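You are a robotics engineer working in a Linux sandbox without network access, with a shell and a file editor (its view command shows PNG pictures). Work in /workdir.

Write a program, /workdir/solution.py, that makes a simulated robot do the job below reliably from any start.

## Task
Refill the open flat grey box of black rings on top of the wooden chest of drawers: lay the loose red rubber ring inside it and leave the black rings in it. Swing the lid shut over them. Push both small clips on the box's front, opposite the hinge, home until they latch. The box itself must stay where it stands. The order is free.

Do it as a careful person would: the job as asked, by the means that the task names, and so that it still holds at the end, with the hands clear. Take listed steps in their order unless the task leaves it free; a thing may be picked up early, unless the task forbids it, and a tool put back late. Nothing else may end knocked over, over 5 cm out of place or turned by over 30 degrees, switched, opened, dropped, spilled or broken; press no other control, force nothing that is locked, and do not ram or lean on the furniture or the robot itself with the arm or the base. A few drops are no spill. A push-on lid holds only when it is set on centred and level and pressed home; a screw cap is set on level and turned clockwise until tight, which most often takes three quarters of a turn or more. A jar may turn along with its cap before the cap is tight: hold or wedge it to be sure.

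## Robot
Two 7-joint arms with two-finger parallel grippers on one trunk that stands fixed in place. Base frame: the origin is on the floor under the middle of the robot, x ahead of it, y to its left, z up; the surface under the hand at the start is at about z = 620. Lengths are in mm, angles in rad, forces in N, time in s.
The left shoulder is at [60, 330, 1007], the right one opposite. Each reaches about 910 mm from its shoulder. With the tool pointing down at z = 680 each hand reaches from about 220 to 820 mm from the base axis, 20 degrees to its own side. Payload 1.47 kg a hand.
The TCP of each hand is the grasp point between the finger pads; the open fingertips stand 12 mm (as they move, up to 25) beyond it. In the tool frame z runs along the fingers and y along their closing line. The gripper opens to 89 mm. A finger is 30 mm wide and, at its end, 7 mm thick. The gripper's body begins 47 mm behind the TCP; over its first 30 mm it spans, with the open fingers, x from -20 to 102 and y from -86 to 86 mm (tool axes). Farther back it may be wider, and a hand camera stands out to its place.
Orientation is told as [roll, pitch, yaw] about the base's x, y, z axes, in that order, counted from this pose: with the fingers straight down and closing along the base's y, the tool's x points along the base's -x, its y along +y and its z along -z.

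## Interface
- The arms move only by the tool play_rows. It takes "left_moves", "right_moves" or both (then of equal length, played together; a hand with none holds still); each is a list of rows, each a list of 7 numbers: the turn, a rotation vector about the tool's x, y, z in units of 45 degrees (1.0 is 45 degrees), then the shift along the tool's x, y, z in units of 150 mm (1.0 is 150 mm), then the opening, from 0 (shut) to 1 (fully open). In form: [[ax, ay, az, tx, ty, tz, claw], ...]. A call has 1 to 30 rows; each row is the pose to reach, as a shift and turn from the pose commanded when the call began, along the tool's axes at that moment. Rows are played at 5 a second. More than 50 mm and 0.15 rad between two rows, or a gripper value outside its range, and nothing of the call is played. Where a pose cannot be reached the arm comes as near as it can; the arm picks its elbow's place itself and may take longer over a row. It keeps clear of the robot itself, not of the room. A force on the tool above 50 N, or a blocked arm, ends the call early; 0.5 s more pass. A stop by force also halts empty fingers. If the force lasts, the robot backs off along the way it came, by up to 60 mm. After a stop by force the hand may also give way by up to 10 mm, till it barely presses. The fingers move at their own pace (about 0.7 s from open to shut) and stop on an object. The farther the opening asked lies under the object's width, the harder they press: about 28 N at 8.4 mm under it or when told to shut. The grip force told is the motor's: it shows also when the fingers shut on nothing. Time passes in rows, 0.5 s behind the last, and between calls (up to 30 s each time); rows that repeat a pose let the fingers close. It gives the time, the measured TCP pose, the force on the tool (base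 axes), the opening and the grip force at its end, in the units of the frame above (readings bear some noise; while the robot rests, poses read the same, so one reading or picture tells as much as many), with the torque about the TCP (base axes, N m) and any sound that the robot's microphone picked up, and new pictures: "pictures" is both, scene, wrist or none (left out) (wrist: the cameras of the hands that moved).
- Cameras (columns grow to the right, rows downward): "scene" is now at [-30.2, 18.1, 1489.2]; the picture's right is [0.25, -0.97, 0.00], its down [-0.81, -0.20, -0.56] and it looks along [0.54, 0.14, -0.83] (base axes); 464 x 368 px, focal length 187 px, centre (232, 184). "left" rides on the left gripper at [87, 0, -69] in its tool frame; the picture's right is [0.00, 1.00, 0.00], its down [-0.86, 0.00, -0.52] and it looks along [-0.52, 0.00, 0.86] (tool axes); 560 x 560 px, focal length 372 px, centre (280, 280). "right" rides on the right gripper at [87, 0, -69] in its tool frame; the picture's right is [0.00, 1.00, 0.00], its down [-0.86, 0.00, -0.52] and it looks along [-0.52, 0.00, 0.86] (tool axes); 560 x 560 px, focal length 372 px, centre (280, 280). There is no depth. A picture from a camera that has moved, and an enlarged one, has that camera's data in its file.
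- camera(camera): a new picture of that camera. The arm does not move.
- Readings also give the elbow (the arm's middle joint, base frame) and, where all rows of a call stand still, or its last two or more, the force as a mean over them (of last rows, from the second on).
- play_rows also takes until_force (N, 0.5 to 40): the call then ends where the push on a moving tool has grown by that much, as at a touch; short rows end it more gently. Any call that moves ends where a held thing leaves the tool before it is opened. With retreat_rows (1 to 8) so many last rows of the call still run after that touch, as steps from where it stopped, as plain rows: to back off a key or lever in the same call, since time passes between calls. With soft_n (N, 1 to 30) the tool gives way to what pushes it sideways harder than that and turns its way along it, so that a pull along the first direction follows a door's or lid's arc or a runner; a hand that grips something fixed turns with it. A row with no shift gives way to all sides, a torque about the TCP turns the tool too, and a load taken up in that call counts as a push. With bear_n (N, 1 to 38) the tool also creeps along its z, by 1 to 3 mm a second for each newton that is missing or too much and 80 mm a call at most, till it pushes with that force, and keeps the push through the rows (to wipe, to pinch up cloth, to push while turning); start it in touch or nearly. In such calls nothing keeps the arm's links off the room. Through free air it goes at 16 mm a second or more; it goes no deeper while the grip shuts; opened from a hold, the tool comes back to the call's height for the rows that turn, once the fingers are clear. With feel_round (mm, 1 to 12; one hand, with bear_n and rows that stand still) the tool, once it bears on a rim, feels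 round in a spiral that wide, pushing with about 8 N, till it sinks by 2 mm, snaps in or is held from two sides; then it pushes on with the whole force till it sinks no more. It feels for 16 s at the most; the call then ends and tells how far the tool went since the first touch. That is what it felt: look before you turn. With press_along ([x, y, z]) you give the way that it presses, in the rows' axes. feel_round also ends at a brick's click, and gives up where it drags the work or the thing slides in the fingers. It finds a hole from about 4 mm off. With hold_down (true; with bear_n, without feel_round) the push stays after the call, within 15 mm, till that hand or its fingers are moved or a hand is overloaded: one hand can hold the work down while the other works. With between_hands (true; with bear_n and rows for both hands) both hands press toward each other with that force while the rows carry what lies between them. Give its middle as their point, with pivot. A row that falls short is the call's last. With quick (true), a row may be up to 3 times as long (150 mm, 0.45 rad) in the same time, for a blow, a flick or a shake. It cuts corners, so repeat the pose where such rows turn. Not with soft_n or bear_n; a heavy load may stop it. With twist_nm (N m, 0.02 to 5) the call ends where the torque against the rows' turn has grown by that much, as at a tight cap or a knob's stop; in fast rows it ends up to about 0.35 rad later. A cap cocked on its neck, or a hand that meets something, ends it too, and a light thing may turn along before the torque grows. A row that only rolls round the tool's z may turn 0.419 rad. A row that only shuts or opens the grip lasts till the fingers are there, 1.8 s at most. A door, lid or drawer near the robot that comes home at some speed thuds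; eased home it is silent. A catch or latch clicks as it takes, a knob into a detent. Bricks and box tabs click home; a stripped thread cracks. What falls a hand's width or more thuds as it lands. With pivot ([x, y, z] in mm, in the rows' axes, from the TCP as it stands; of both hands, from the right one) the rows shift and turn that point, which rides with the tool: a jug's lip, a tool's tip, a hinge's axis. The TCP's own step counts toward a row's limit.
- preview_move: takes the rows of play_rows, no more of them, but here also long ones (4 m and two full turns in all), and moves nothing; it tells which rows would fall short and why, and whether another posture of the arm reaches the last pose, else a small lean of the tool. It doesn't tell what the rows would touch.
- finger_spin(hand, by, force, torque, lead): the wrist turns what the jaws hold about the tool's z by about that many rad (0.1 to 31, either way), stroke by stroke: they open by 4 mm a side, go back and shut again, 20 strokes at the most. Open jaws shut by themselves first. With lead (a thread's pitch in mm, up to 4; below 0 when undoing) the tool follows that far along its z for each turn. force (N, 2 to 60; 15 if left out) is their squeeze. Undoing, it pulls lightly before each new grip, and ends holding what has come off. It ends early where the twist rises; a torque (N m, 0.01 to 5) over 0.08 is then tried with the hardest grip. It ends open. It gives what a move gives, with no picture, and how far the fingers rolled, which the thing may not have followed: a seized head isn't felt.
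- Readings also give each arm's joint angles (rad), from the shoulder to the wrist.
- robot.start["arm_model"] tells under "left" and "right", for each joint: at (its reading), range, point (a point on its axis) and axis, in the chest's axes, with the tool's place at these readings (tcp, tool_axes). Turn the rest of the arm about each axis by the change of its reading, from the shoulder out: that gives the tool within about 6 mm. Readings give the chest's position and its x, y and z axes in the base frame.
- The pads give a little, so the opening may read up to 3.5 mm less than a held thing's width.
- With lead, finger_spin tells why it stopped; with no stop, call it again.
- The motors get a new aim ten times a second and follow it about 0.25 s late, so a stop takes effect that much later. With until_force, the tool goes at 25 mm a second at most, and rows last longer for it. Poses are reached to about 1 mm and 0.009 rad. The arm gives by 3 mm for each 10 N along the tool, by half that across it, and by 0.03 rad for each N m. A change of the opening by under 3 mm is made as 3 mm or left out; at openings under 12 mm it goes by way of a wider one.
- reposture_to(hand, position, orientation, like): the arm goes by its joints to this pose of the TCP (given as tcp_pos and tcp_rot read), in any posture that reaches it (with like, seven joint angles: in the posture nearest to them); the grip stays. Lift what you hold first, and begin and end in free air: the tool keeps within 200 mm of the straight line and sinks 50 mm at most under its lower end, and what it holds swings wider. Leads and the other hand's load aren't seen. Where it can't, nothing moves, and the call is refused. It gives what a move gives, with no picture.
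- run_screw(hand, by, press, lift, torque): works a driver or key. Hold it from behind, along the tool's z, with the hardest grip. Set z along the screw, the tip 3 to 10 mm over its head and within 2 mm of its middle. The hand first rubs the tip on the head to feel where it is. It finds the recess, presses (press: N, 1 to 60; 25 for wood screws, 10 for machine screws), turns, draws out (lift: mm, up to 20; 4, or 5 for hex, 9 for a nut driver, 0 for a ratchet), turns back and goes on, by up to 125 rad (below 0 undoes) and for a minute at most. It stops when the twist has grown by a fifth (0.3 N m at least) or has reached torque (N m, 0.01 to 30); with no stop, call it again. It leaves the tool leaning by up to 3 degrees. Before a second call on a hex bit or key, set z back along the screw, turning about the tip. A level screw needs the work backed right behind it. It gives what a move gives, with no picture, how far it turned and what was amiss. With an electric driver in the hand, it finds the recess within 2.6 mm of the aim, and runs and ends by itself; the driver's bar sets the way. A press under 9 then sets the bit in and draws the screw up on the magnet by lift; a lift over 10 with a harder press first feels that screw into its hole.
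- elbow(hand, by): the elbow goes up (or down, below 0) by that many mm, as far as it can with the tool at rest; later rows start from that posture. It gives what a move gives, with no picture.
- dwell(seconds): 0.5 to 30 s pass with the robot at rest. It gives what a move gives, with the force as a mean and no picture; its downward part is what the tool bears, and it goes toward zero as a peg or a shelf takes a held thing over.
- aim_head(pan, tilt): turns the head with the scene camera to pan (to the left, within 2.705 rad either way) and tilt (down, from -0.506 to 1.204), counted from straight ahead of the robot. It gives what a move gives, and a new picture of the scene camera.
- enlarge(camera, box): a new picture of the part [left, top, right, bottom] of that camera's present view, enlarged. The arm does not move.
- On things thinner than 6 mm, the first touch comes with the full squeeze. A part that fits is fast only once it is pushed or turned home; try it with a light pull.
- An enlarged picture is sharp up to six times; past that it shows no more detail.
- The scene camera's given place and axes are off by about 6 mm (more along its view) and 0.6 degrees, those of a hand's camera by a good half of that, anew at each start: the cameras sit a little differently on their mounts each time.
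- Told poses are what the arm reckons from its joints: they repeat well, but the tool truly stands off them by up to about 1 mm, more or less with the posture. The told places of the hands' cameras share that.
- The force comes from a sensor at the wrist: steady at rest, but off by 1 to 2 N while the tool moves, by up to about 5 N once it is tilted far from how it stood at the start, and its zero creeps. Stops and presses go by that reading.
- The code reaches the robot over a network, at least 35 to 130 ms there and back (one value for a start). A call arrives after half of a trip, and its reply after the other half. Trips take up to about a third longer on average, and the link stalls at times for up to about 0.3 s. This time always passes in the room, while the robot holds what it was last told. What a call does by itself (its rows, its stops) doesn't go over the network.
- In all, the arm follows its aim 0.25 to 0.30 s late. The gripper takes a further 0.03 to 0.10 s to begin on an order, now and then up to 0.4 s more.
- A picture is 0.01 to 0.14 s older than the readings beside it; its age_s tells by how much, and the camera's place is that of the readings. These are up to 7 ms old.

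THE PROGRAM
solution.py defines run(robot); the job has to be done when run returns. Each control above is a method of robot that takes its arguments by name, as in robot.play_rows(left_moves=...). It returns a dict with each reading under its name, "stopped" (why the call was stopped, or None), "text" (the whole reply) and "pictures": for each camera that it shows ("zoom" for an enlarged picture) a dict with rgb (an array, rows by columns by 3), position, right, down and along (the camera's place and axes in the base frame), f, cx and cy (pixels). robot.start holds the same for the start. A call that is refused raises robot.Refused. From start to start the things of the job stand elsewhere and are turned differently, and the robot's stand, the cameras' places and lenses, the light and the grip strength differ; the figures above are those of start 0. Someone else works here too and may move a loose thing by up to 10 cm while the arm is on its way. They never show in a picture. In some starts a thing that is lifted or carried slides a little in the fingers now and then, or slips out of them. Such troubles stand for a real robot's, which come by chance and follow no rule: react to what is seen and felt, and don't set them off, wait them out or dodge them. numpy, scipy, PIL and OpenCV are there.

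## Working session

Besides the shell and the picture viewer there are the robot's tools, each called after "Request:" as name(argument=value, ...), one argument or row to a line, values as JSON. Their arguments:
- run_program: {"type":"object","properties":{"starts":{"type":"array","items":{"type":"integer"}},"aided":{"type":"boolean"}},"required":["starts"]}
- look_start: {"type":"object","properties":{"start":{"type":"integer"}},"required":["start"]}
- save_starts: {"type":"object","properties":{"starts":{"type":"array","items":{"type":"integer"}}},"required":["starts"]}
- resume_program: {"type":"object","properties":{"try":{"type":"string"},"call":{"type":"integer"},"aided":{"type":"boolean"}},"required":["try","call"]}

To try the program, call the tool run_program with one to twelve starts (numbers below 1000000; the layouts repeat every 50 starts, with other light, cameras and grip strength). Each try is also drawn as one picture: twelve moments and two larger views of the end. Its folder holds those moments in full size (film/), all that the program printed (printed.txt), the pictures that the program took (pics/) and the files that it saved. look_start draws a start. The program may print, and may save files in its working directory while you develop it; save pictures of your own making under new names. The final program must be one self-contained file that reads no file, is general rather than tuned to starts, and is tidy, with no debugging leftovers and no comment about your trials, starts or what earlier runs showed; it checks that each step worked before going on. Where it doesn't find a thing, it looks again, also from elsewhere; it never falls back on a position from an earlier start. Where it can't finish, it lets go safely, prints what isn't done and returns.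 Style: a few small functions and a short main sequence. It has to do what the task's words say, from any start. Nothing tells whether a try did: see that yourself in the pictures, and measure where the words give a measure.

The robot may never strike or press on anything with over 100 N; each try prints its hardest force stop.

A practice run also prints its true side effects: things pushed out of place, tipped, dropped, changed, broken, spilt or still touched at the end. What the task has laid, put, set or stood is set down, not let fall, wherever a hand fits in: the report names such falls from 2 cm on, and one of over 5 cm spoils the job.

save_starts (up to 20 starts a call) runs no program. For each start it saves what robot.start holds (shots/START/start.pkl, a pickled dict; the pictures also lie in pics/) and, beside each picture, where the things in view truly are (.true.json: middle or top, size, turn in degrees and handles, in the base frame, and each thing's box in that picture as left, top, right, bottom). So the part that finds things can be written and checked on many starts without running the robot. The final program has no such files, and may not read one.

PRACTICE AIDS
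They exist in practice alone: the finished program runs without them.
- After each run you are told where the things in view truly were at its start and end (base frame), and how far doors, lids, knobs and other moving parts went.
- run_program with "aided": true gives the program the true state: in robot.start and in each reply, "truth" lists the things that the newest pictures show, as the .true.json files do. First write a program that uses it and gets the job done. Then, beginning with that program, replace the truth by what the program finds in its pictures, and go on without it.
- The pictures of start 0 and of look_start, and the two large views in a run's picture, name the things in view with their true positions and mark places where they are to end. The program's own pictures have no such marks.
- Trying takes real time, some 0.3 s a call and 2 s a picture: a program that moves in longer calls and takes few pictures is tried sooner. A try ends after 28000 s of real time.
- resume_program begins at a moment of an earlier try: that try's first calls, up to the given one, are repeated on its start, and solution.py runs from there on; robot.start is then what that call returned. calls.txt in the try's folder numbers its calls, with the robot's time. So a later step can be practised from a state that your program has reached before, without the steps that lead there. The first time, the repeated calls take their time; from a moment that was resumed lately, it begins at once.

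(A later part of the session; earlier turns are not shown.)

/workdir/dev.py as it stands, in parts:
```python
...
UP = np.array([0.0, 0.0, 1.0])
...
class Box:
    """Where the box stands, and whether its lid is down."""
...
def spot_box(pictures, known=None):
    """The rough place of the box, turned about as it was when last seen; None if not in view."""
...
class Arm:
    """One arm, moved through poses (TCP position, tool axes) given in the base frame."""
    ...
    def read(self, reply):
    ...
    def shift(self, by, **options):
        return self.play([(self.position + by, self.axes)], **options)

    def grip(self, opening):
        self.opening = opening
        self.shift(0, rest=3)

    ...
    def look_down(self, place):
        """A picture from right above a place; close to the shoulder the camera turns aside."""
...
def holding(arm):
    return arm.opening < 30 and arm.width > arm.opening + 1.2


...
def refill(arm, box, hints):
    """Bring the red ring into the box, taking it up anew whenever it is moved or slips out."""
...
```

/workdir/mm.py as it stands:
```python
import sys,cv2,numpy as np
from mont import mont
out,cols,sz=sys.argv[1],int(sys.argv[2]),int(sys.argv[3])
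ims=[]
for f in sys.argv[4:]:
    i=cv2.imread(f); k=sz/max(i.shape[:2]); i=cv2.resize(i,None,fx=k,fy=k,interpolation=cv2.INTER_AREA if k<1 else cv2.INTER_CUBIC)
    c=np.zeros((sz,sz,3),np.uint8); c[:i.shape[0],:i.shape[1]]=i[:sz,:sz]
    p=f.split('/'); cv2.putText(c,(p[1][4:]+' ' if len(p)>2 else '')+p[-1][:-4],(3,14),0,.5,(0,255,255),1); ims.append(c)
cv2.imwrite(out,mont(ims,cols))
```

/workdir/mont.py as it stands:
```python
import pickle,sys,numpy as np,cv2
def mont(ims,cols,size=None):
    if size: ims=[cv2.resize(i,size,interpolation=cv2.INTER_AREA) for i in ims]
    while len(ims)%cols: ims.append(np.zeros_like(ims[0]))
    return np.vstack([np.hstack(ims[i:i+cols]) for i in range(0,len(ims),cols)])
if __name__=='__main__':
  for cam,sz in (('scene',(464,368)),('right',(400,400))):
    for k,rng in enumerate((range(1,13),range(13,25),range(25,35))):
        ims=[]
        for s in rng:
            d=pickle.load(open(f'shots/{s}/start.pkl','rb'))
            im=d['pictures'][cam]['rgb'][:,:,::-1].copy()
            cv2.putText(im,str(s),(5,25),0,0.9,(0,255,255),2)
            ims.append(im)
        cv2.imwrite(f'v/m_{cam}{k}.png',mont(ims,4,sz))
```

```bash
cd /workdir && sed -n 420,1000p dev.py
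```

```text
        if self.width > 88:
            offset, clear = camera_offset(picture, self.position, self.axes)
            log("  cam", offset.round(1), round(clear, 2))  # DBG
            if clear > self.offset_contrast:
                self.camera_offset, self.offset_contrast = offset, clear
        return {**picture, "position": picture["position"] + self.axes @ self.camera_offset}

    def look_down(self, place):
        """A picture from right above a place; close to the shoulder the camera turns aside."""
        camera = above(place, VIEW_HEIGHT)
        heading = self.outward(camera) + np.interp(apart(camera, self.shoulder), [350, 600], [1.8, 0])
        axes = tool_axes(0.45 * level(heading) - UP, level(heading))
        self.rise()
        self.opening = 89.0
        self.travel(camera - axes @ CAMERA_ON_TOOL, axes)
        return self.look()

    def heard(self, sound):
        return sound in self.reply["text"]


# --------------------------------------------------------------- the steps

def search(arm, hints, see, middle, name):
    """Look down at the hinted places, then all over the table, until a thing is under the camera."""
    for place in [*hints, *LOOKOUTS]:
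        for _ in range(3):
            picture = arm.look_down(place)
            thing = see(picture)
            if thing is None or apart(middle(thing), arm.shoulder) > 850:
                break
            if apart(middle(thing), place) < 45:
                return thing, picture
            place = middle(thing)
    raise Failed(f"{name} is not to be seen within reach")


def find_box(arm, known):
    hints = [known.centre] if known else []
    return search(arm, hints, lambda picture: see_box(picture, known), lambda box: box.centre, "the box")


def find_ring(arm, box, hints):
    return search(arm, hints, lambda picture: see_ring(picture, box), lambda ring: ring, "the red ring")


def holding(arm):
    return arm.opening < 30 and arm.width > arm.opening + 1.2


def pick_up(arm, box, ring, heading):
    """Take the ring across its middle; False if it has gone or doesn't come along."""
    lies_flat = ring[2] < TABLE + 10
    arm.opening = 70.0
    arm.travel(*arm.hanging(above(ring, SAFE_HEIGHT), heading))
    for height, options in ((220, {}), (50, {"until_force": 8})):
        if not arm.play([arm.hanging(above(ring, height), heading)], **options):
            return False
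        seen = spot_ring(arm.look(), 0.3) if lies_flat else ring
        if seen is None or apart(seen, ring) > 18:
            return False
        ring = box.off_wall(seen)
    way = [arm.hanging(above(ring, height), heading) for height in (44, -12)]
    arm.play(way, step=4, until_force=3)
    if arm.tip[2] > TABLE + 5:
        return False
    floor = arm.position - (fingertips(70) - 0.3) * UP
    for opening in (42.0, 22.0):    # the fingertips reach farther as they shut, so the hand makes way first
        arm.play([(floor + fingertips(opening) * UP, arm.axes)], rest=2)
        arm.grip(opening)
    return holding(arm) and arm.shift(12 * UP, step=6) and holding(arm)


def set_down(arm):
    """Lower the ring until it touches, and let go."""
    arm.shift(UP * (TABLE - 12 - arm.tip[2]), step=5, until_force=3)
    arm.shift(1.5 * UP)
    arm.grip(58.0)
    arm.shift(40 * UP, step=10)


def refill(arm, box, hints):
    """Bring the red ring into the box, taking it up anew whenever it is moved or slips out."""
    for _ in range(12):
        box, box_view = find_box(arm, box)
        ring = see_ring(box_view, box)
        if ring is not None and box.beyond(ring) < 0:
            return box
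        if box.shut:
            raise Failed("the lid is down")
        ring, ring_view = find_ring(arm, box, hints if ring is None else [ring])
        if box.beyond(ring) > 0:
            heading, way = plan_carry(arm, ring, ring_view, box, box_view)
            if pick_up(arm, box, ring, heading):
                arm.play([arm.hanging(place, heading) for place in way], step=25)
            if holding(arm):
                set_down(arm)
        hints = [arm.tip, ring]
    raise Failed("the ring can't be taken or doesn't stay in the fingers")


def fork(box, angle, opening):
    """The pose in which the jaws straddle the lid's right edge, with that edge on the lower pad."""
    dip = np.interp(angle, [0.1, 1.1], [0, 0.35])                           # within the lid's plane
    slant = np.interp(angle, [0.3, 1.1, 1.5, 1.7], [0.6, 0, 0, -0.17])      # out of it
    overlap = np.interp(angle, [1.5, 1.7], [26, 36])
    edge = box.on_lid(angle, 270, -LID[1])
    to_hinge = unit(box.on_lid(angle, 0, -LID[1]) - edge)
    inwards = edge - box.on_lid(angle, 270, -LID[1], 1)
    fingers = (np.cos(dip) * box.v + np.sin(dip) * to_hinge) * np.cos(slant) + np.sin(slant) * inwards
    axes = tool_axes(fingers, to_hinge)
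    return edge - axes @ [0, opening / 2, fingertips(opening) - overlap], axes, opening


def lead_lid(arm, box, first):
    """Lead the lid from that angle down, closely held where it tips over, and slip out from under it."""
    angles = np.r_[np.linspace(first, 1.45, 8), np.arange(1.435, 1.25, -0.015), np.linspace(1.22, 0.12, 24)]
    openings = np.interp(angles, [0.6, 1.1, 1.45, max(first, 1.46)], [89, 40, 40, 89])
    way = [fork(box, *pair) for pair in zip(angles, openings)]
    position, axes, _ = way[-1]
    slip_out = (-14, -6), (-24, -13), (-45, -13)
    if arm.play(way, step=15):
        arm.play([(position + out * box.v + down * UP, axes) for out, down in slip_out], step=12)


def swing_lid(arm, box):
    """Turn the hand on its side, take the lid's right edge between the jaws and bring it down."""
    beside = box.at(80, -320, VIEW_HEIGHT - FINGERTIPS)
    arm.travel(*arm.hanging(beside, bearing(beside - box.at(200, -60, 0))))
    first = lid_angle(arm.look(), box) - 0.115
    position, axes, _ = fork(box, first, 89.0)
    arm.reposture(axes, like=[0.1, 0.4, 0, 1.9, 2.2, 0.5, 0.9])
    arm.play([(position - 80 * axes[:, 2], axes)])
    if arm.play([(position, axes)], step=10, until_force=10):
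        lead_lid(arm, box, first)
    arm.shift(-80 * arm.axes[:, 2])
    arm.rise(VIEW_HEIGHT - FINGERTIPS)
    arm.reposture(tool_axes(-UP, level(arm.outward(arm.position))), like=[0.3, 0, 0, 2, 0, 1.2, 0])


def shut_lid(arm, box):
    for _ in range(3):
        swing_lid(arm, box)
        box, _ = find_box(arm, box)
        if box.shut:
            return box
    raise Failed("the lid stays open")


def hold_box(arm, box, v):
    """Press on the lid in line with a clip; returns the shift that takes the push off again."""
    spot = box.at(-20, v, LID[2])
    outward = level(arm.outward(spot))
    spot -= outward * max(0, apart(spot, arm.shoulder) - 780)
    position, axes = arm.hanging(spot, bearing(outward), lean=0.5)
    arm.opening = 0.0
    arm.travel(position + 100 * UP, axes)
    arm.play([(position + 25 * UP, axes)])
    arm.shift(-35 * UP, step=5, until_force=3)
    log("  lid top", round(arm.tip[2] - TABLE, 1))  # DBG
    if abs(arm.tip[2] - spot[2] - 7) > 7:       # the leant fingers touch with a corner
        raise Failed("the lid doesn't lie flat on the box")
    gives = [-8 * outward - 4 * box.u, -5 * box.u]     # against the arm's bending, then the clip's push
    for give in gives:
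        arm.shift(give, step=2, rest=6, bear_n=30, hold_down=True, press_along=(-UP @ axes).tolist())
    return 33 * UP - sum(gives)


def push_clip(arm, box, v):
    """Push a clip with the shut fingers until it clicks; False if it doesn't."""
    heading = bearing(box.v)
    arm.travel(*arm.hanging(box.at(-225, v, 220), heading))
    arm.play([arm.hanging(box.at(-215, v, 120), heading)])
    clicked = False
    if arm.play([arm.hanging(box.at(-212, v, 51), heading)], until_force=6):
        arm.play([arm.hanging(box.at(-175, v, 51), heading)], step=4, until_force=4)
        for _ in range(30):
            let_go = arm.reply["right_contact_force"][2] < 15
            if arm.heard("click") or let_go or arm.force @ box.u < -38 or (arm.tip - box.centre) @ box.u > -160:
                break
            arm.shift(2 * box.u)
        log("  push", arm.heard("click"), round(arm.force @ box.u, 1), round((arm.tip - box.centre) @ box.u, 1), "holder", (box.axes @ arm.reply["right_contact_force"]).round(1))  # DBG
        clicked = arm.heard("click")
        arm.shift(-35 * box.u, step=12)
        clicked |= arm.heard("click")
    arm.rise(220)
    return clicked


def latch(left, right, box, v):
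    """Latch one clip with the left hand while the right hand keeps the box from sliding."""
    for _ in range(3):
        release = hold_box(right, box, v)
        clicked = push_clip(left, box, v)
        right.shift(release, step=8, rest=0)
        right.rise()
        left.travel(*left.hanging(box.at(-280, 150, SAFE_HEIGHT), bearing(box.v)))
        box, picture = find_box(right, box)
        if not clip_sticks_out(picture, box, v) and clicked:
            return box
    raise Failed("the clip doesn't latch")


def park(arm):
    """Let go of the ring if it is still held, and take the hand up and aside."""
    if holding(arm):
        set_down(arm)
    arm.rise()
    tip = above(arm.shoulder + [300, 70 * arm.side, 0], 450)
    arm.travel(*arm.hanging(tip, arm.outward(tip)))


def run(robot):
    left, right = Arm(robot, "left"), Arm(robot, "right")
    pictures = [robot.start["pictures"][name] for name in ("right", "left", "scene")]
    glimpses = [spot_ring(picture, least) for least in (0.6, 0.3) for picture in pictures]
    hints = [ring for ring in glimpses if ring is not None and apart(ring, right.shoulder) < 780]
    to_do = ["lay the ring in the box", "shut the lid", *(f"latch the {name} clip" for name in CLIPS)]
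    try:
        park(left)
        box = refill(right, spot_box(pictures), hints)
        to_do.pop(0)
        box = shut_lid(right, box)
        to_do.pop(0)
        left.grip(0.0)
        for v in CLIPS.values():
            box = latch(left, right, box, v)
            to_do.pop(0)
    except (Failed, robot.Refused) as trouble:
        print(f"Stopped: {trouble}. Not done: {', '.join(to_do)}.")
    park(right)
    park(left)


def log(*a):  # DBG
    with open("dbg.txt", "a") as f:  # DBG
        print(*a, file=f)  # DBG


def dbg(arm, reply):  # DBG
    import inspect  # DBG
    names = [f.function for f in inspect.stack()[2:6]]  # DBG
    extra = [l for l in reply["text"].split("\n") if not l.startswith(("stopped", "left", "right", "chest", "head", "time_s"))]  # DBG
    T = {t["name"][5:]: t.get("now", t["centre"][:3] + [t.get("yaw")]) for t in reply.get("truth", []) if t["name"].startswith(("seal", "sili"))}  # DBG
    log(f"{reply['time_s']:6.1f} {arm.hand[0]} {'<'.join(names):40s} tip {(arm.tip - TABLE * UP).round(1)} F {arm.force} w {arm.width}/{reply[arm.hand + '_grasp_force']} q {np.round(reply[arm.hand + '_joint angles'], 1)}", (reply["stopped"] or "")[:110], *extra)  # DBG


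def plan_dbg(ring, box, tall, way, heading, low, take, carry):  # DBG
    im = np.zeros((500, 500, 3), np.uint8)  # DBG
    px = lambda p: tuple(int(v) for v in (250 - (box.v[:2] @ (p[:2] - box.centre[:2]) + 150) / 2, 250 - box.u[:2] @ (p[:2] - box.centre[:2]) / 2))  # DBG
    for p in tall: cv2.circle(im, px(p), 1, (200, 200, 200))  # DBG
    cv2.rectangle(im, px(box.at(-155, -120, 0)), px(box.at(155, 120, 0)), (255, 100, 0))  # DBG
    for k, p in enumerate(way):  # DBG
        cv2.circle(im, px(p), 2, (0, 255, 0))  # DBG
        for (a, b), r in HAND_OUTLINE * (k % 4 == 0): cv2.circle(im, px(p + a * level(heading) + b * level(heading + np.pi / 2)), r // 2, (0, 120, 120) if k else (0, 255, 255))  # DBG
    cv2.circle(im, px(ring), 11, (0, 0, 255))  # DBG
    cv2.imwrite("plan%02d.png" % len(__import__("glob").glob("plan*.png")), im)  # DBG
    log("  heading", round(np.degrees(heading)), "low", low, round(float(take), 1), round(float(carry), 1))  # DBG
```

```bash
cd /workdir && grep -n -E "pick_up|red |ring " runs/030_start21/dbg.txt | cut -c1-210 | sed -n 1,70p; ls runs/030_start21/pics | head -60
```

```text
3:  ring [ 592. -197.] 1.0
4:  ring [ 589. -203.] 0.71
5:  ring [ 578.5 -197. ] 0.26
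15:  ring [ 592.  -198.5] 1.0
16:  red 0
18:  19.5 r play<travel<pick_up<run                  tip [ 592.4 -197.7  310.3] F [ 0.  -0.1  0. ] w 70.0/0.1 q [ 0.5  0.3 -0.3  1.7  0.1  1.1  0.2] 
19:  20.9 r play<pick_up<run<<module>                tip [ 592.1 -198.6  219.9] F [ 0.3 -0.1  0.3] w 70.0/0.0 q [ 0.5  0.4 -0.3  1.9  0.1  0.9  0.2] 
20:  ring [ 592.  -198.5] 1.0
21:  28.7 r play<pick_up<run<<module>                tip [ 592.2 -197.9   50. ] F [0.1 0.  0. ] w 70.0/0.1 q [ 0.4  0.7 -0.2  1.9  0.3  0.6  0.1] 
22:  ring [ 592.  -198.5] 1.0
23:  32.8 r play<pick_up<run<<module>                tip [ 592.3 -198.3   -5.3] F [-0.1  0.   0.7] w 70.0/0.4 q [ 0.4  0.9 -0.2  1.8  0.3  0.5  0.1] stopped in row 17 (right hand): the force on the tool changed
24:  34.0 r play<pick_up<run<<module>                tip [ 5.918e+02 -1.984e+02 -2.000e-01] F [0.2 0.  0. ] w 70.0/0.0 q [ 0.4  0.8 -0.2  1.8  0.3  0.5  0.1] 
25:  35.9 r play<shift<grip<pick_up                  tip [ 5.919e+02 -1.984e+02 -2.000e-01] F [ 0.1 -0.2  0. ] w 42.5/1.0 q [ 0.4  0.8 -0.2  1.8  0.3  0.5  0.1] 
26:  37.0 r play<pick_up<run<<module>                tip [ 592.7 -198.2    2.1] F [ 0.  -0.3  0.2] w 42.5/1.3 q [ 0.4  0.8 -0.2  1.8  0.3  0.5  0.1] 
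27:  38.6 r play<shift<grip<pick_up                  tip [ 593.1 -197.8    3.3] F [-1.6 -0.8  4.6] w 25.9/11.8 q [ 0.4  0.8 -0.2  1.8  0.3  0.5  0.1] 
28:  40.0 r play<shift<pick_up<run                   tip [ 592.3 -198.5   13.2] F [ 0.3 -0.2  0.1] w 25.9/11.7 q [ 0.4  0.8 -0.2  1.9  0.3  0.5  0.1] 
38:  ring [596.5 -90.5] 1.0
39:  red 154
42:  ring [598.  -90.5] 1.0
43:  red 155
45:  54.9 r play<travel<pick_up<run                  tip [598.7 -90.9 309.9] F [0. 0. 0.] w 70.0/0.0 q [ 0.6  0.4 -0.2  1.5  0.1  1.2 -0.3] 
46:  56.3 r play<pick_up<run<<module>                tip [598.3 -90.4 219.8] F [ 0.  -0.4  0.1] w 70.0/0.0 q [ 0.6  0.5 -0.2  1.7  0.1  1.  -0.4] 
47:  ring [598.  -90.5] 1.0
48:  64.0 r play<pick_up<run<<module>                tip [598.7 -89.8  50.4] F [ 0.2 -0.1  0.1] w 70.0/0.1 q [ 0.6  0.8 -0.1  1.7  0.2  0.6 -0.4] 
49:  ring [598.  -90.5] 1.0
50:  68.2 r play<pick_up<run<<module>                tip [597.8 -90.2  -5.5] F [ 0.  -0.1  0.8] w 70.0/0.2 q [ 0.6  0.9 -0.1  1.6  0.2  0.6 -0.4] stopped in row 17 (right hand): the force on the tool changed by
51:  69.4 r play<pick_up<run<<module>                tip [598.  -90.5   0. ] F [ 0.  -0.1  0. ] w 70.0/0.0 q [ 0.6  0.9 -0.1  1.7  0.2  0.6 -0.4] 
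52:  71.2 r play<shift<grip<pick_up                  tip [598.1 -90.5   0. ] F [0.1 0.  0.1] w 42.5/1.5 q [ 0.6  0.9 -0.1  1.7  0.2  0.6 -0.4] 
53:  72.4 r play<pick_up<run<<module>                tip [598.1 -90.4   1.1] F [0.  0.1 0.2] w 42.5/0.4 q [ 0.6  0.9 -0.1  1.7  0.2  0.6 -0.4] 
54:  74.4 r play<shift<grip<pick_up                  tip [598.  -90.4   1.6] F [-0.6 -0.6  2.6] w 25.9/11.0 q [ 0.6  0.9 -0.1  1.7  0.2  0.6 -0.4] 
55:  75.8 r play<shift<pick_up<run                   tip [597.8 -90.4  12.8] F [-0.1 -0.2 -0.1] w 25.9/11.2 q [ 0.6  0.9 -0.1  1.7  0.2  0.6 -0.4] 
65:  ring [560.5 -59. ] 1.0
66:  red 135
68:  88.4 r play<travel<pick_up<run                  tip [561.1 -58.6 310.2] F [ 0.1 -0.2  0. ] w 70.0/0.2 q [ 0.7  0.3 -0.2  1.6  0.1  1.2 -0.4] 
69:  89.8 r play<pick_up<run<<module>                tip [559.8 -59.5 220.1] F [0.1 0.  0.1] w 70.0/0.0 q [ 0.7  0.4 -0.2  1.8  0.1  1.  -0.5] 
70:  ring [562.  -60.5] 1.0
71:  97.5 r play<pick_up<run<<module>                tip [561.9 -60.   49.5] F [-0.1  0.   0.3] w 70.0/0.1 q [ 0.6  0.8 -0.2  1.8  0.2  0.6 -0.5] 
72:  ring [562. -59.] 1.0
73: 101.7 r play<pick_up<run<<module>                tip [561.7 -58.8  -5.4] F [ 0.  -0.1  1.2] w 70.0/0.1 q [ 0.6  0.9 -0.1  1.7  0.2  0.5 -0.5] stopped in row 17 (right hand): the force on the tool changed by
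74: 102.9 r play<pick_up<run<<module>                tip [ 5.616e+02 -5.890e+01 -3.000e-01] F [-0.2  0.   0.2] w 70.0/0.0 q [ 0.6  0.9 -0.1  1.7  0.2  0.5 -0.5] 
75: 104.5 r play<shift<grip<pick_up                  tip [ 5.617e+02 -5.880e+01 -1.000e-01] F [ 0.2 -0.2  0.3] w 42.5/0.8 q [ 0.6  0.9 -0.1  1.7  0.2  0.5 -0.5] 
76: 105.7 r play<pick_up<run<<module>                tip [561.9 -59.    0.8] F [0.1 0.  0. ] w 42.5/0.2 q [ 0.6  0.9 -0.1  1.7  0.2  0.5 -0.5] 
77: 107.5 r play<shift<grip<pick_up                  tip [562.  -58.7   2.1] F [ 0.3 -0.3  2.1] w 25.2/10.6 q [ 0.6  0.9 -0.1  1.7  0.2  0.5 -0.5] 
78: 108.9 r play<shift<pick_up<run                   tip [561.8 -58.9  13. ] F [-0.2 -0.1  0. ] w 25.2/10.4 q [ 0.6  0.9 -0.1  1.8  0.2  0.5 -0.5] 
88:  ring [ 379.  -189.5] 0.25
89:  red 138
91: 122.1 r play<travel<pick_up<run                  tip [590.6 -41.8 309.7] F [ 0.1  0.3 -0.1] w 69.7/0.0 q [ 0.7  0.5 -0.2  1.5  0.1  1.2 -0.6] 
92: 123.5 r play<pick_up<run<<module>                tip [591.1 -43.  219.7] F [-0.1  0.1  0.1] w 69.7/0.0 q [ 0.7  0.6 -0.3  1.6  0.2  1.  -0.6] 
93: 131.1 r play<pick_up<run<<module>                tip [586.2 -50.5  51. ] F [-0.1  0.1  0.2] w 69.7/0.0 q [ 0.7  0.8 -0.2  1.7  0.2  0.7 -0.6] 
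94: 135.2 r play<pick_up<run<<module>                tip [586.1 -50.3  -5.3] F [-0.3  0.1  1. ] w 69.7/0.0 q [ 0.6  1.  -0.2  1.6  0.2  0.6 -0.7] stopped in row 18 (right hand): the force on the tool changed by
95: 136.4 r play<pick_up<run<<module>                tip [ 5.858e+02 -5.060e+01 -3.000e-01] F [ 0.1  0.1 -0.1] w 69.7/0.1 q [ 0.6  1.  -0.2  1.6  0.2  0.6 -0.7] 
96: 138.2 r play<shift<grip<pick_up                  tip [ 5.861e+02 -5.050e+01 -1.000e-01] F [-0.1 -0.1  0. ] w 41.9/0.6 q [ 0.6  1.  -0.2  1.6  0.2  0.6 -0.7] 
97: 139.4 r play<pick_up<run<<module>                tip [586.1 -50.    2.3] F [0.1 0.2 0.2] w 42.5/1.0 q [ 0.6  0.9 -0.2  1.6  0.2  0.6 -0.7] 
98: 140.6 r play<shift<grip<pick_up                  tip [586.1 -50.7   1.1] F [ 0.  -0.2  0.3] w 20.3/0.0 q [ 0.6  1.  -0.2  1.6  0.2  0.6 -0.7] stopped in row 1 (right hand): the held thing left the tool; the
106:  ring [568.  -45.5] 0.27
107:  red 61
109: 150.7 r play<travel<pick_up<run                  tip [583.4 -50.6 310.5] F [-0.1  0.   0.1] w 70.0/0.1 q [ 0.7  0.4 -0.3  1.5  0.1  1.2 -0.6] 
110: 152.1 r play<pick_up<run<<module>                tip [584.3 -51.1 220.2] F [0. 0. 0.] w 70.0/0.0 q [ 0.7  0.5 -0.3  1.6  0.2  1.  -0.6] 
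111: 159.7 r play<pick_up<run<<module>                tip [583.8 -51.   49.9] F [-0.3 -0.1  0.4] w 70.0/0.0 q [ 0.7  0.8 -0.2  1.7  0.3  0.7 -0.7] 
112: 163.8 r play<pick_up<run<<module>                tip [583.2 -51.1  -5.6] F [ 0.2 -0.4  0.9] w 70.0/0.5 q [ 0.7  1.  -0.2  1.6  0.3  0.6 -0.7] stopped in row 17 (right hand): the force on the tool changed b
113: 165.0 r play<pick_up<run<<module>                tip [ 5.832e+02 -5.030e+01 -3.000e-01] F [0.  0.1 0. ] w 70.0/0.0 q [ 0.7  1.  -0.2  1.6  0.3  0.6 -0.7] 
114: 166.6 r play<shift<grip<pick_up                  tip [ 5.833e+02 -5.030e+01 -2.000e-01] F [0.3 0.2 0.4] w 41.9/0.0 q [ 0.7  1.  -0.2  1.6  0.3  0.6 -0.7] 
115: 167.8 r play<pick_up<run<<module>                tip [583.5 -51.6   0.9] F [-0.1  0.  -0.2] w 41.9/0.1 q [ 0.7  0.9 -0.2  1.6  0.3  0.6 -0.7] 
116: 169.7 r play<shift<grip<pick_up                  tip [582.5 -51.4   1.1] F [-0.2 -0.1  0. ] w 22.0/0.0 q [ 0.7  0.9 -0.2  1.6  0.3  0.6 -0.7] 
124:  ring [568. -47.] 0.25
125:  red 62
127: 179.6 r play<travel<pick_up<run                  tip [583.8 -51.4 309.9] F [-0.1  0.   0. ] w 69.7/0.1 q [ 0.8  0.4 -0.3  1.5  0.2  1.2 -0.6] 
128: 181.0 r play<pick_up<run<<module>                tip [583.9 -52.  219.7] F [-0.2  0.1  0.1] w 69.7/0.0 q [ 0.7  0.5 -0.3  1.6  0.2  1.  -0.6] 
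129: 188.6 r play<pick_up<run<<module>                tip [582.9 -50.8  50.8] F [-0.1  0.2 -0.1] w 69.7/0.1 q [ 0.7  0.8 -0.2  1.7  0.3  0.7 -0.7] 
130: 192.6 r play<pick_up<run<<module>                tip [583.6 -52.2  -5.5] F [-0.1 -0.2  0.6] w 70.0/0.3 q [ 0.7  1.  -0.2  1.6  0.3  0.6 -0.7] stopped in row 17 (right hand): the force on the tool changed b
000_left.json
000_left.png
000_right.json
000_right.png
000_scene.json
000_scene.png
006_right.json
006_right.png
008_right.json
008_right.png
009_right.json
009_right.png
013_right.json
013_right.png
016_right.json
016_right.png
030_right.json
030_right.png
032_right.json
032_right.png
035_right.json
035_right.png
036_right.json
036_right.png
039_right.json
039_right.png
042_right.json
042_right.png
056_right.json
056_right.png
059_right.json
059_right.png
060_right.json
060_right.png
063_right.json
063_right.png
066_right.json
066_right.png
080_right.json
080_right.png
082_right.json
082_right.png
083_right.json
083_right.png
097_right.json
097_right.png
100_right.json
100_right.png
101_right.json
101_right.png
114_right.json
114_right.png
116_right.json
116_right.png
117_right.json
117_right.png
131_right.json
131_right.png
133_right.json
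133_right.png
```

```bash
cd /workdir && python3 mm.py /tmp/a.png 3 480 runs/030_start21/pics/080_right.png runs/030_start21/pics/083_right.png runs/030_start21/pics/097_right.png runs/030_start21/pics/101_right.png runs/030_start21/pics/114_right.png runs/030_start21/pics/117_right.png
```

```text
(no output)
```

View /tmp/a.png

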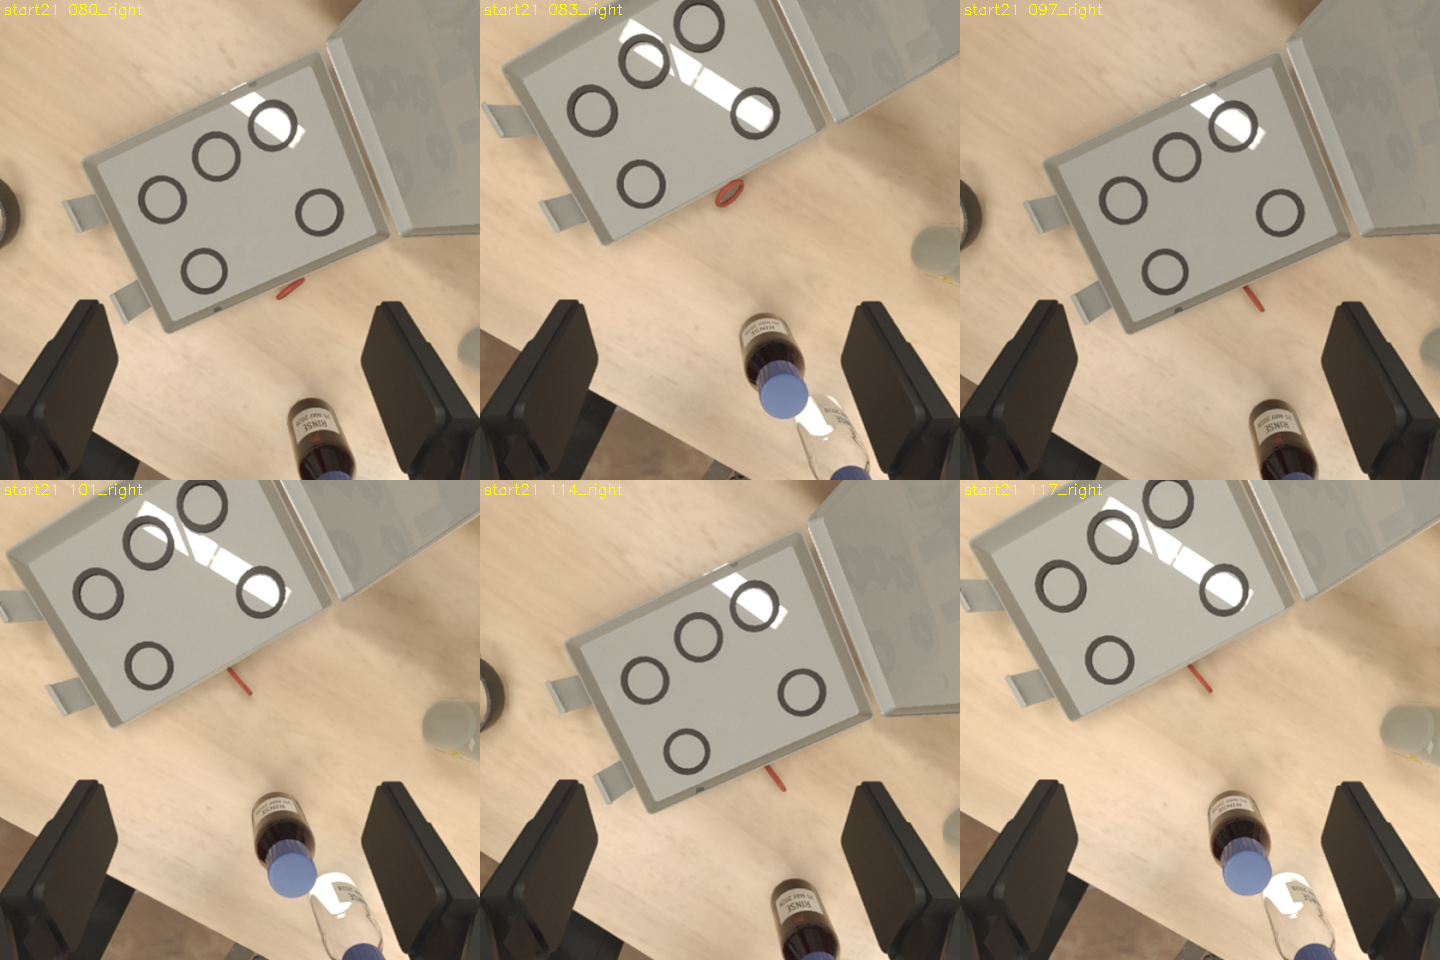

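```bash
cd /workdir && python3 - <<'E'
s=open('dev.py').read()
old="""        arm.grip(opening)
    return holding(arm) and arm.shift(12 * UP, step=6) and holding(arm)
"""
new="""        arm.grip(opening)
    if not lies_flat and not holding(arm):      # it stands edgewise between the jaws: tip it over
        arm.shift(28 * UP)
        arm.shift(40 * arm.axes[:, 1], step=5, until_force=4)
    return holding(arm) and arm.shift(12 * UP, step=6) and holding(arm)
"""
assert old in s
open('dev.py','w').write(s.replace(old,new))
E
sed -n 90,99p runs/030_start21/calls.txt | cut -c1-150
cp dev.py solution.py
cat >> solution.py <<'E'


def run(robot):
    left, right = Arm(robot, "left"), Arm(robot, "right")
    box = Box(520, 70, np.radians(-20))
    box = spot_box([right.look_down((560, 60))])
    box = refill(right, box, [])
    print("done", box.centre)
E
grep -n "fit" runs/030_start21/dbg.txt | head -3
```

```text
90 174.4 s play_rows
91 174.5 s camera
92 176.4 s play_rows
93 176.4 s camera
94 176.6 s camera
95 179.6 s play_rows
96 181.0 s play_rows
97 188.6 s play_rows
98 192.6 s play_rows
99 193.8 s play_rows
12:  fit [647.   77.4] -31.1 0.143 dark 0.083
35:  fit [647.2  77.7] -31.06 0.145 dark 0.084
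62:  fit [647.4  77.5] -31.1 0.144 dark 0.084
```

```bash
cd /workdir && sed -i 's/look_down((560, 60))/look_down((640, 70))/' solution.py
```

```text
(no output)
```

Request:
resume_program(
  try="030_start21",
  call=90,
  aided=false,
)

```text
start 21: the program ran to its end; ended at 255 s after 40 calls; force stops 0; side effects: none; picture: runs/031_start21/film.png
truly, at the start (base frame, mm): silicone seal middle [593.0, -198.0, 623.0], turned -57.0 degrees; seal box middle [647.0, 79.0, 640.0], turned -121.0 degrees; seal box lid middle [847.0, -40.0, 803.0], turned to 110.0 degrees (shut 0.0, open 110.0); seal box left clip middle [528.0, 219.0, 664.0], turned to 30.0 degrees (shut 0.0, open 80.0); seal box right clip middle [467.0, 116.0, 664.0], turned to 30.0 degrees (shut 0.0, open 80.0); cap middle [450.0, -188.0, 749.0], turned 140.0 degrees
truly, at the end (base frame, mm): silicone seal middle [633.0, 52.0, 626.0], turned -16.0 degrees; seal box middle [647.0, 79.0, 640.0], turned -121.0 degrees; seal box lid middle [847.0, -39.0, 803.0], turned to 110.0 degrees (shut 0.0, open 110.0); seal box left clip middle [528.0, 220.0, 664.0], turned to 30.0 degrees (shut 0.0, open 80.0); seal box right clip middle [467.0, 116.0, 664.0], turned to 30.0 degrees (shut 0.0, open 80.0); shaft seal middle [542.0, 62.0, 626.0], turned -124.0 degrees; shaft seal middle [675.0, 134.0, 626.0], turned -118.0 degrees; shaft seal middle [694.0, -17.0, 626.0], turned -128.0 degrees; shaft seal middle [589.0, 161.0, 626.0], turned -117.0 degrees; cap middle [450.0, -188.0, 749.0], turned 140.0 degrees; shaft seal middle [748.0, 98.0, 626.0], turned -125.0 degrees; reagent bottle middle [450.0, -188.0, 688.0], turned 140.0 degrees; top sheet stock chest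 drawer middle [541.0, -30.0, 532.0], slid to 0.0 (shut 0.0, open 613.0); ear defenders middle [450.0, 382.0, 661.0], turned 160.0 degrees
truly, parts that move: seal box lid turns from 0 (shut) to 110 (open) degrees: 110 at the start, 110 to 110 on the way, 110 at the end; seal box left clip turns from 0 (shut) to 80 (open) degrees: 30 at the start, 30 to 30 on the way, 30 at the end; seal box right clip turns from 0 (shut) to 80 (open) degrees: 30 at the start, 30 to 30 on the way, 30 at the end; top sheet stock chest drawer slides from 0 (shut) to 613 (open) mm: 0 at the start, 0 to 0 on the way, 0 at the end; second sheet stock chest drawer slides from 0 (shut) to 613 (open) mm: 0 at the start, 0 to 0 on the way, 0 at the end; third sheet stock chest drawer slides from 0 (shut) to 613 (open) mm: 0 at the start, 0 to 0 on the way, 0 at the end
done [647.25164952  78.02396743 620.        ]
```

```bash
cd /workdir && cp dev.py solution.py && cat summ2.py
```

```text
import sys,re,glob
for d in sys.argv[1:]:
    L=(open(d+'/dbg.txt').read()+open(d+'/printed.txt').read()).split('\n'); print('==',d)
    out=[]
    for l in L:
        if l.startswith(('  fit','  heading','  push','  lid','  clip','Stopped','Trace')) or 'left the tool' in l or 'Error' in l: out.append(' '.join(l.split())[:110])
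        elif 'stopped' in l and not any(k in l for k in ('hold_box','push_clip','set_down')) and not re.search(r'pick_up.*tip \[.* -?\d\.\]',l): out.append('!! '+' '.join(l.split())[:150])
        elif 'set_down' in l and 'stopped' in l: out.append('set '+re.search(r'tip \[.*?\]',l).group(0))
        elif 'thud' in l: out.append('thud@'+l.split()[2].split('<')[1])
    print(' | '.join(out))
```

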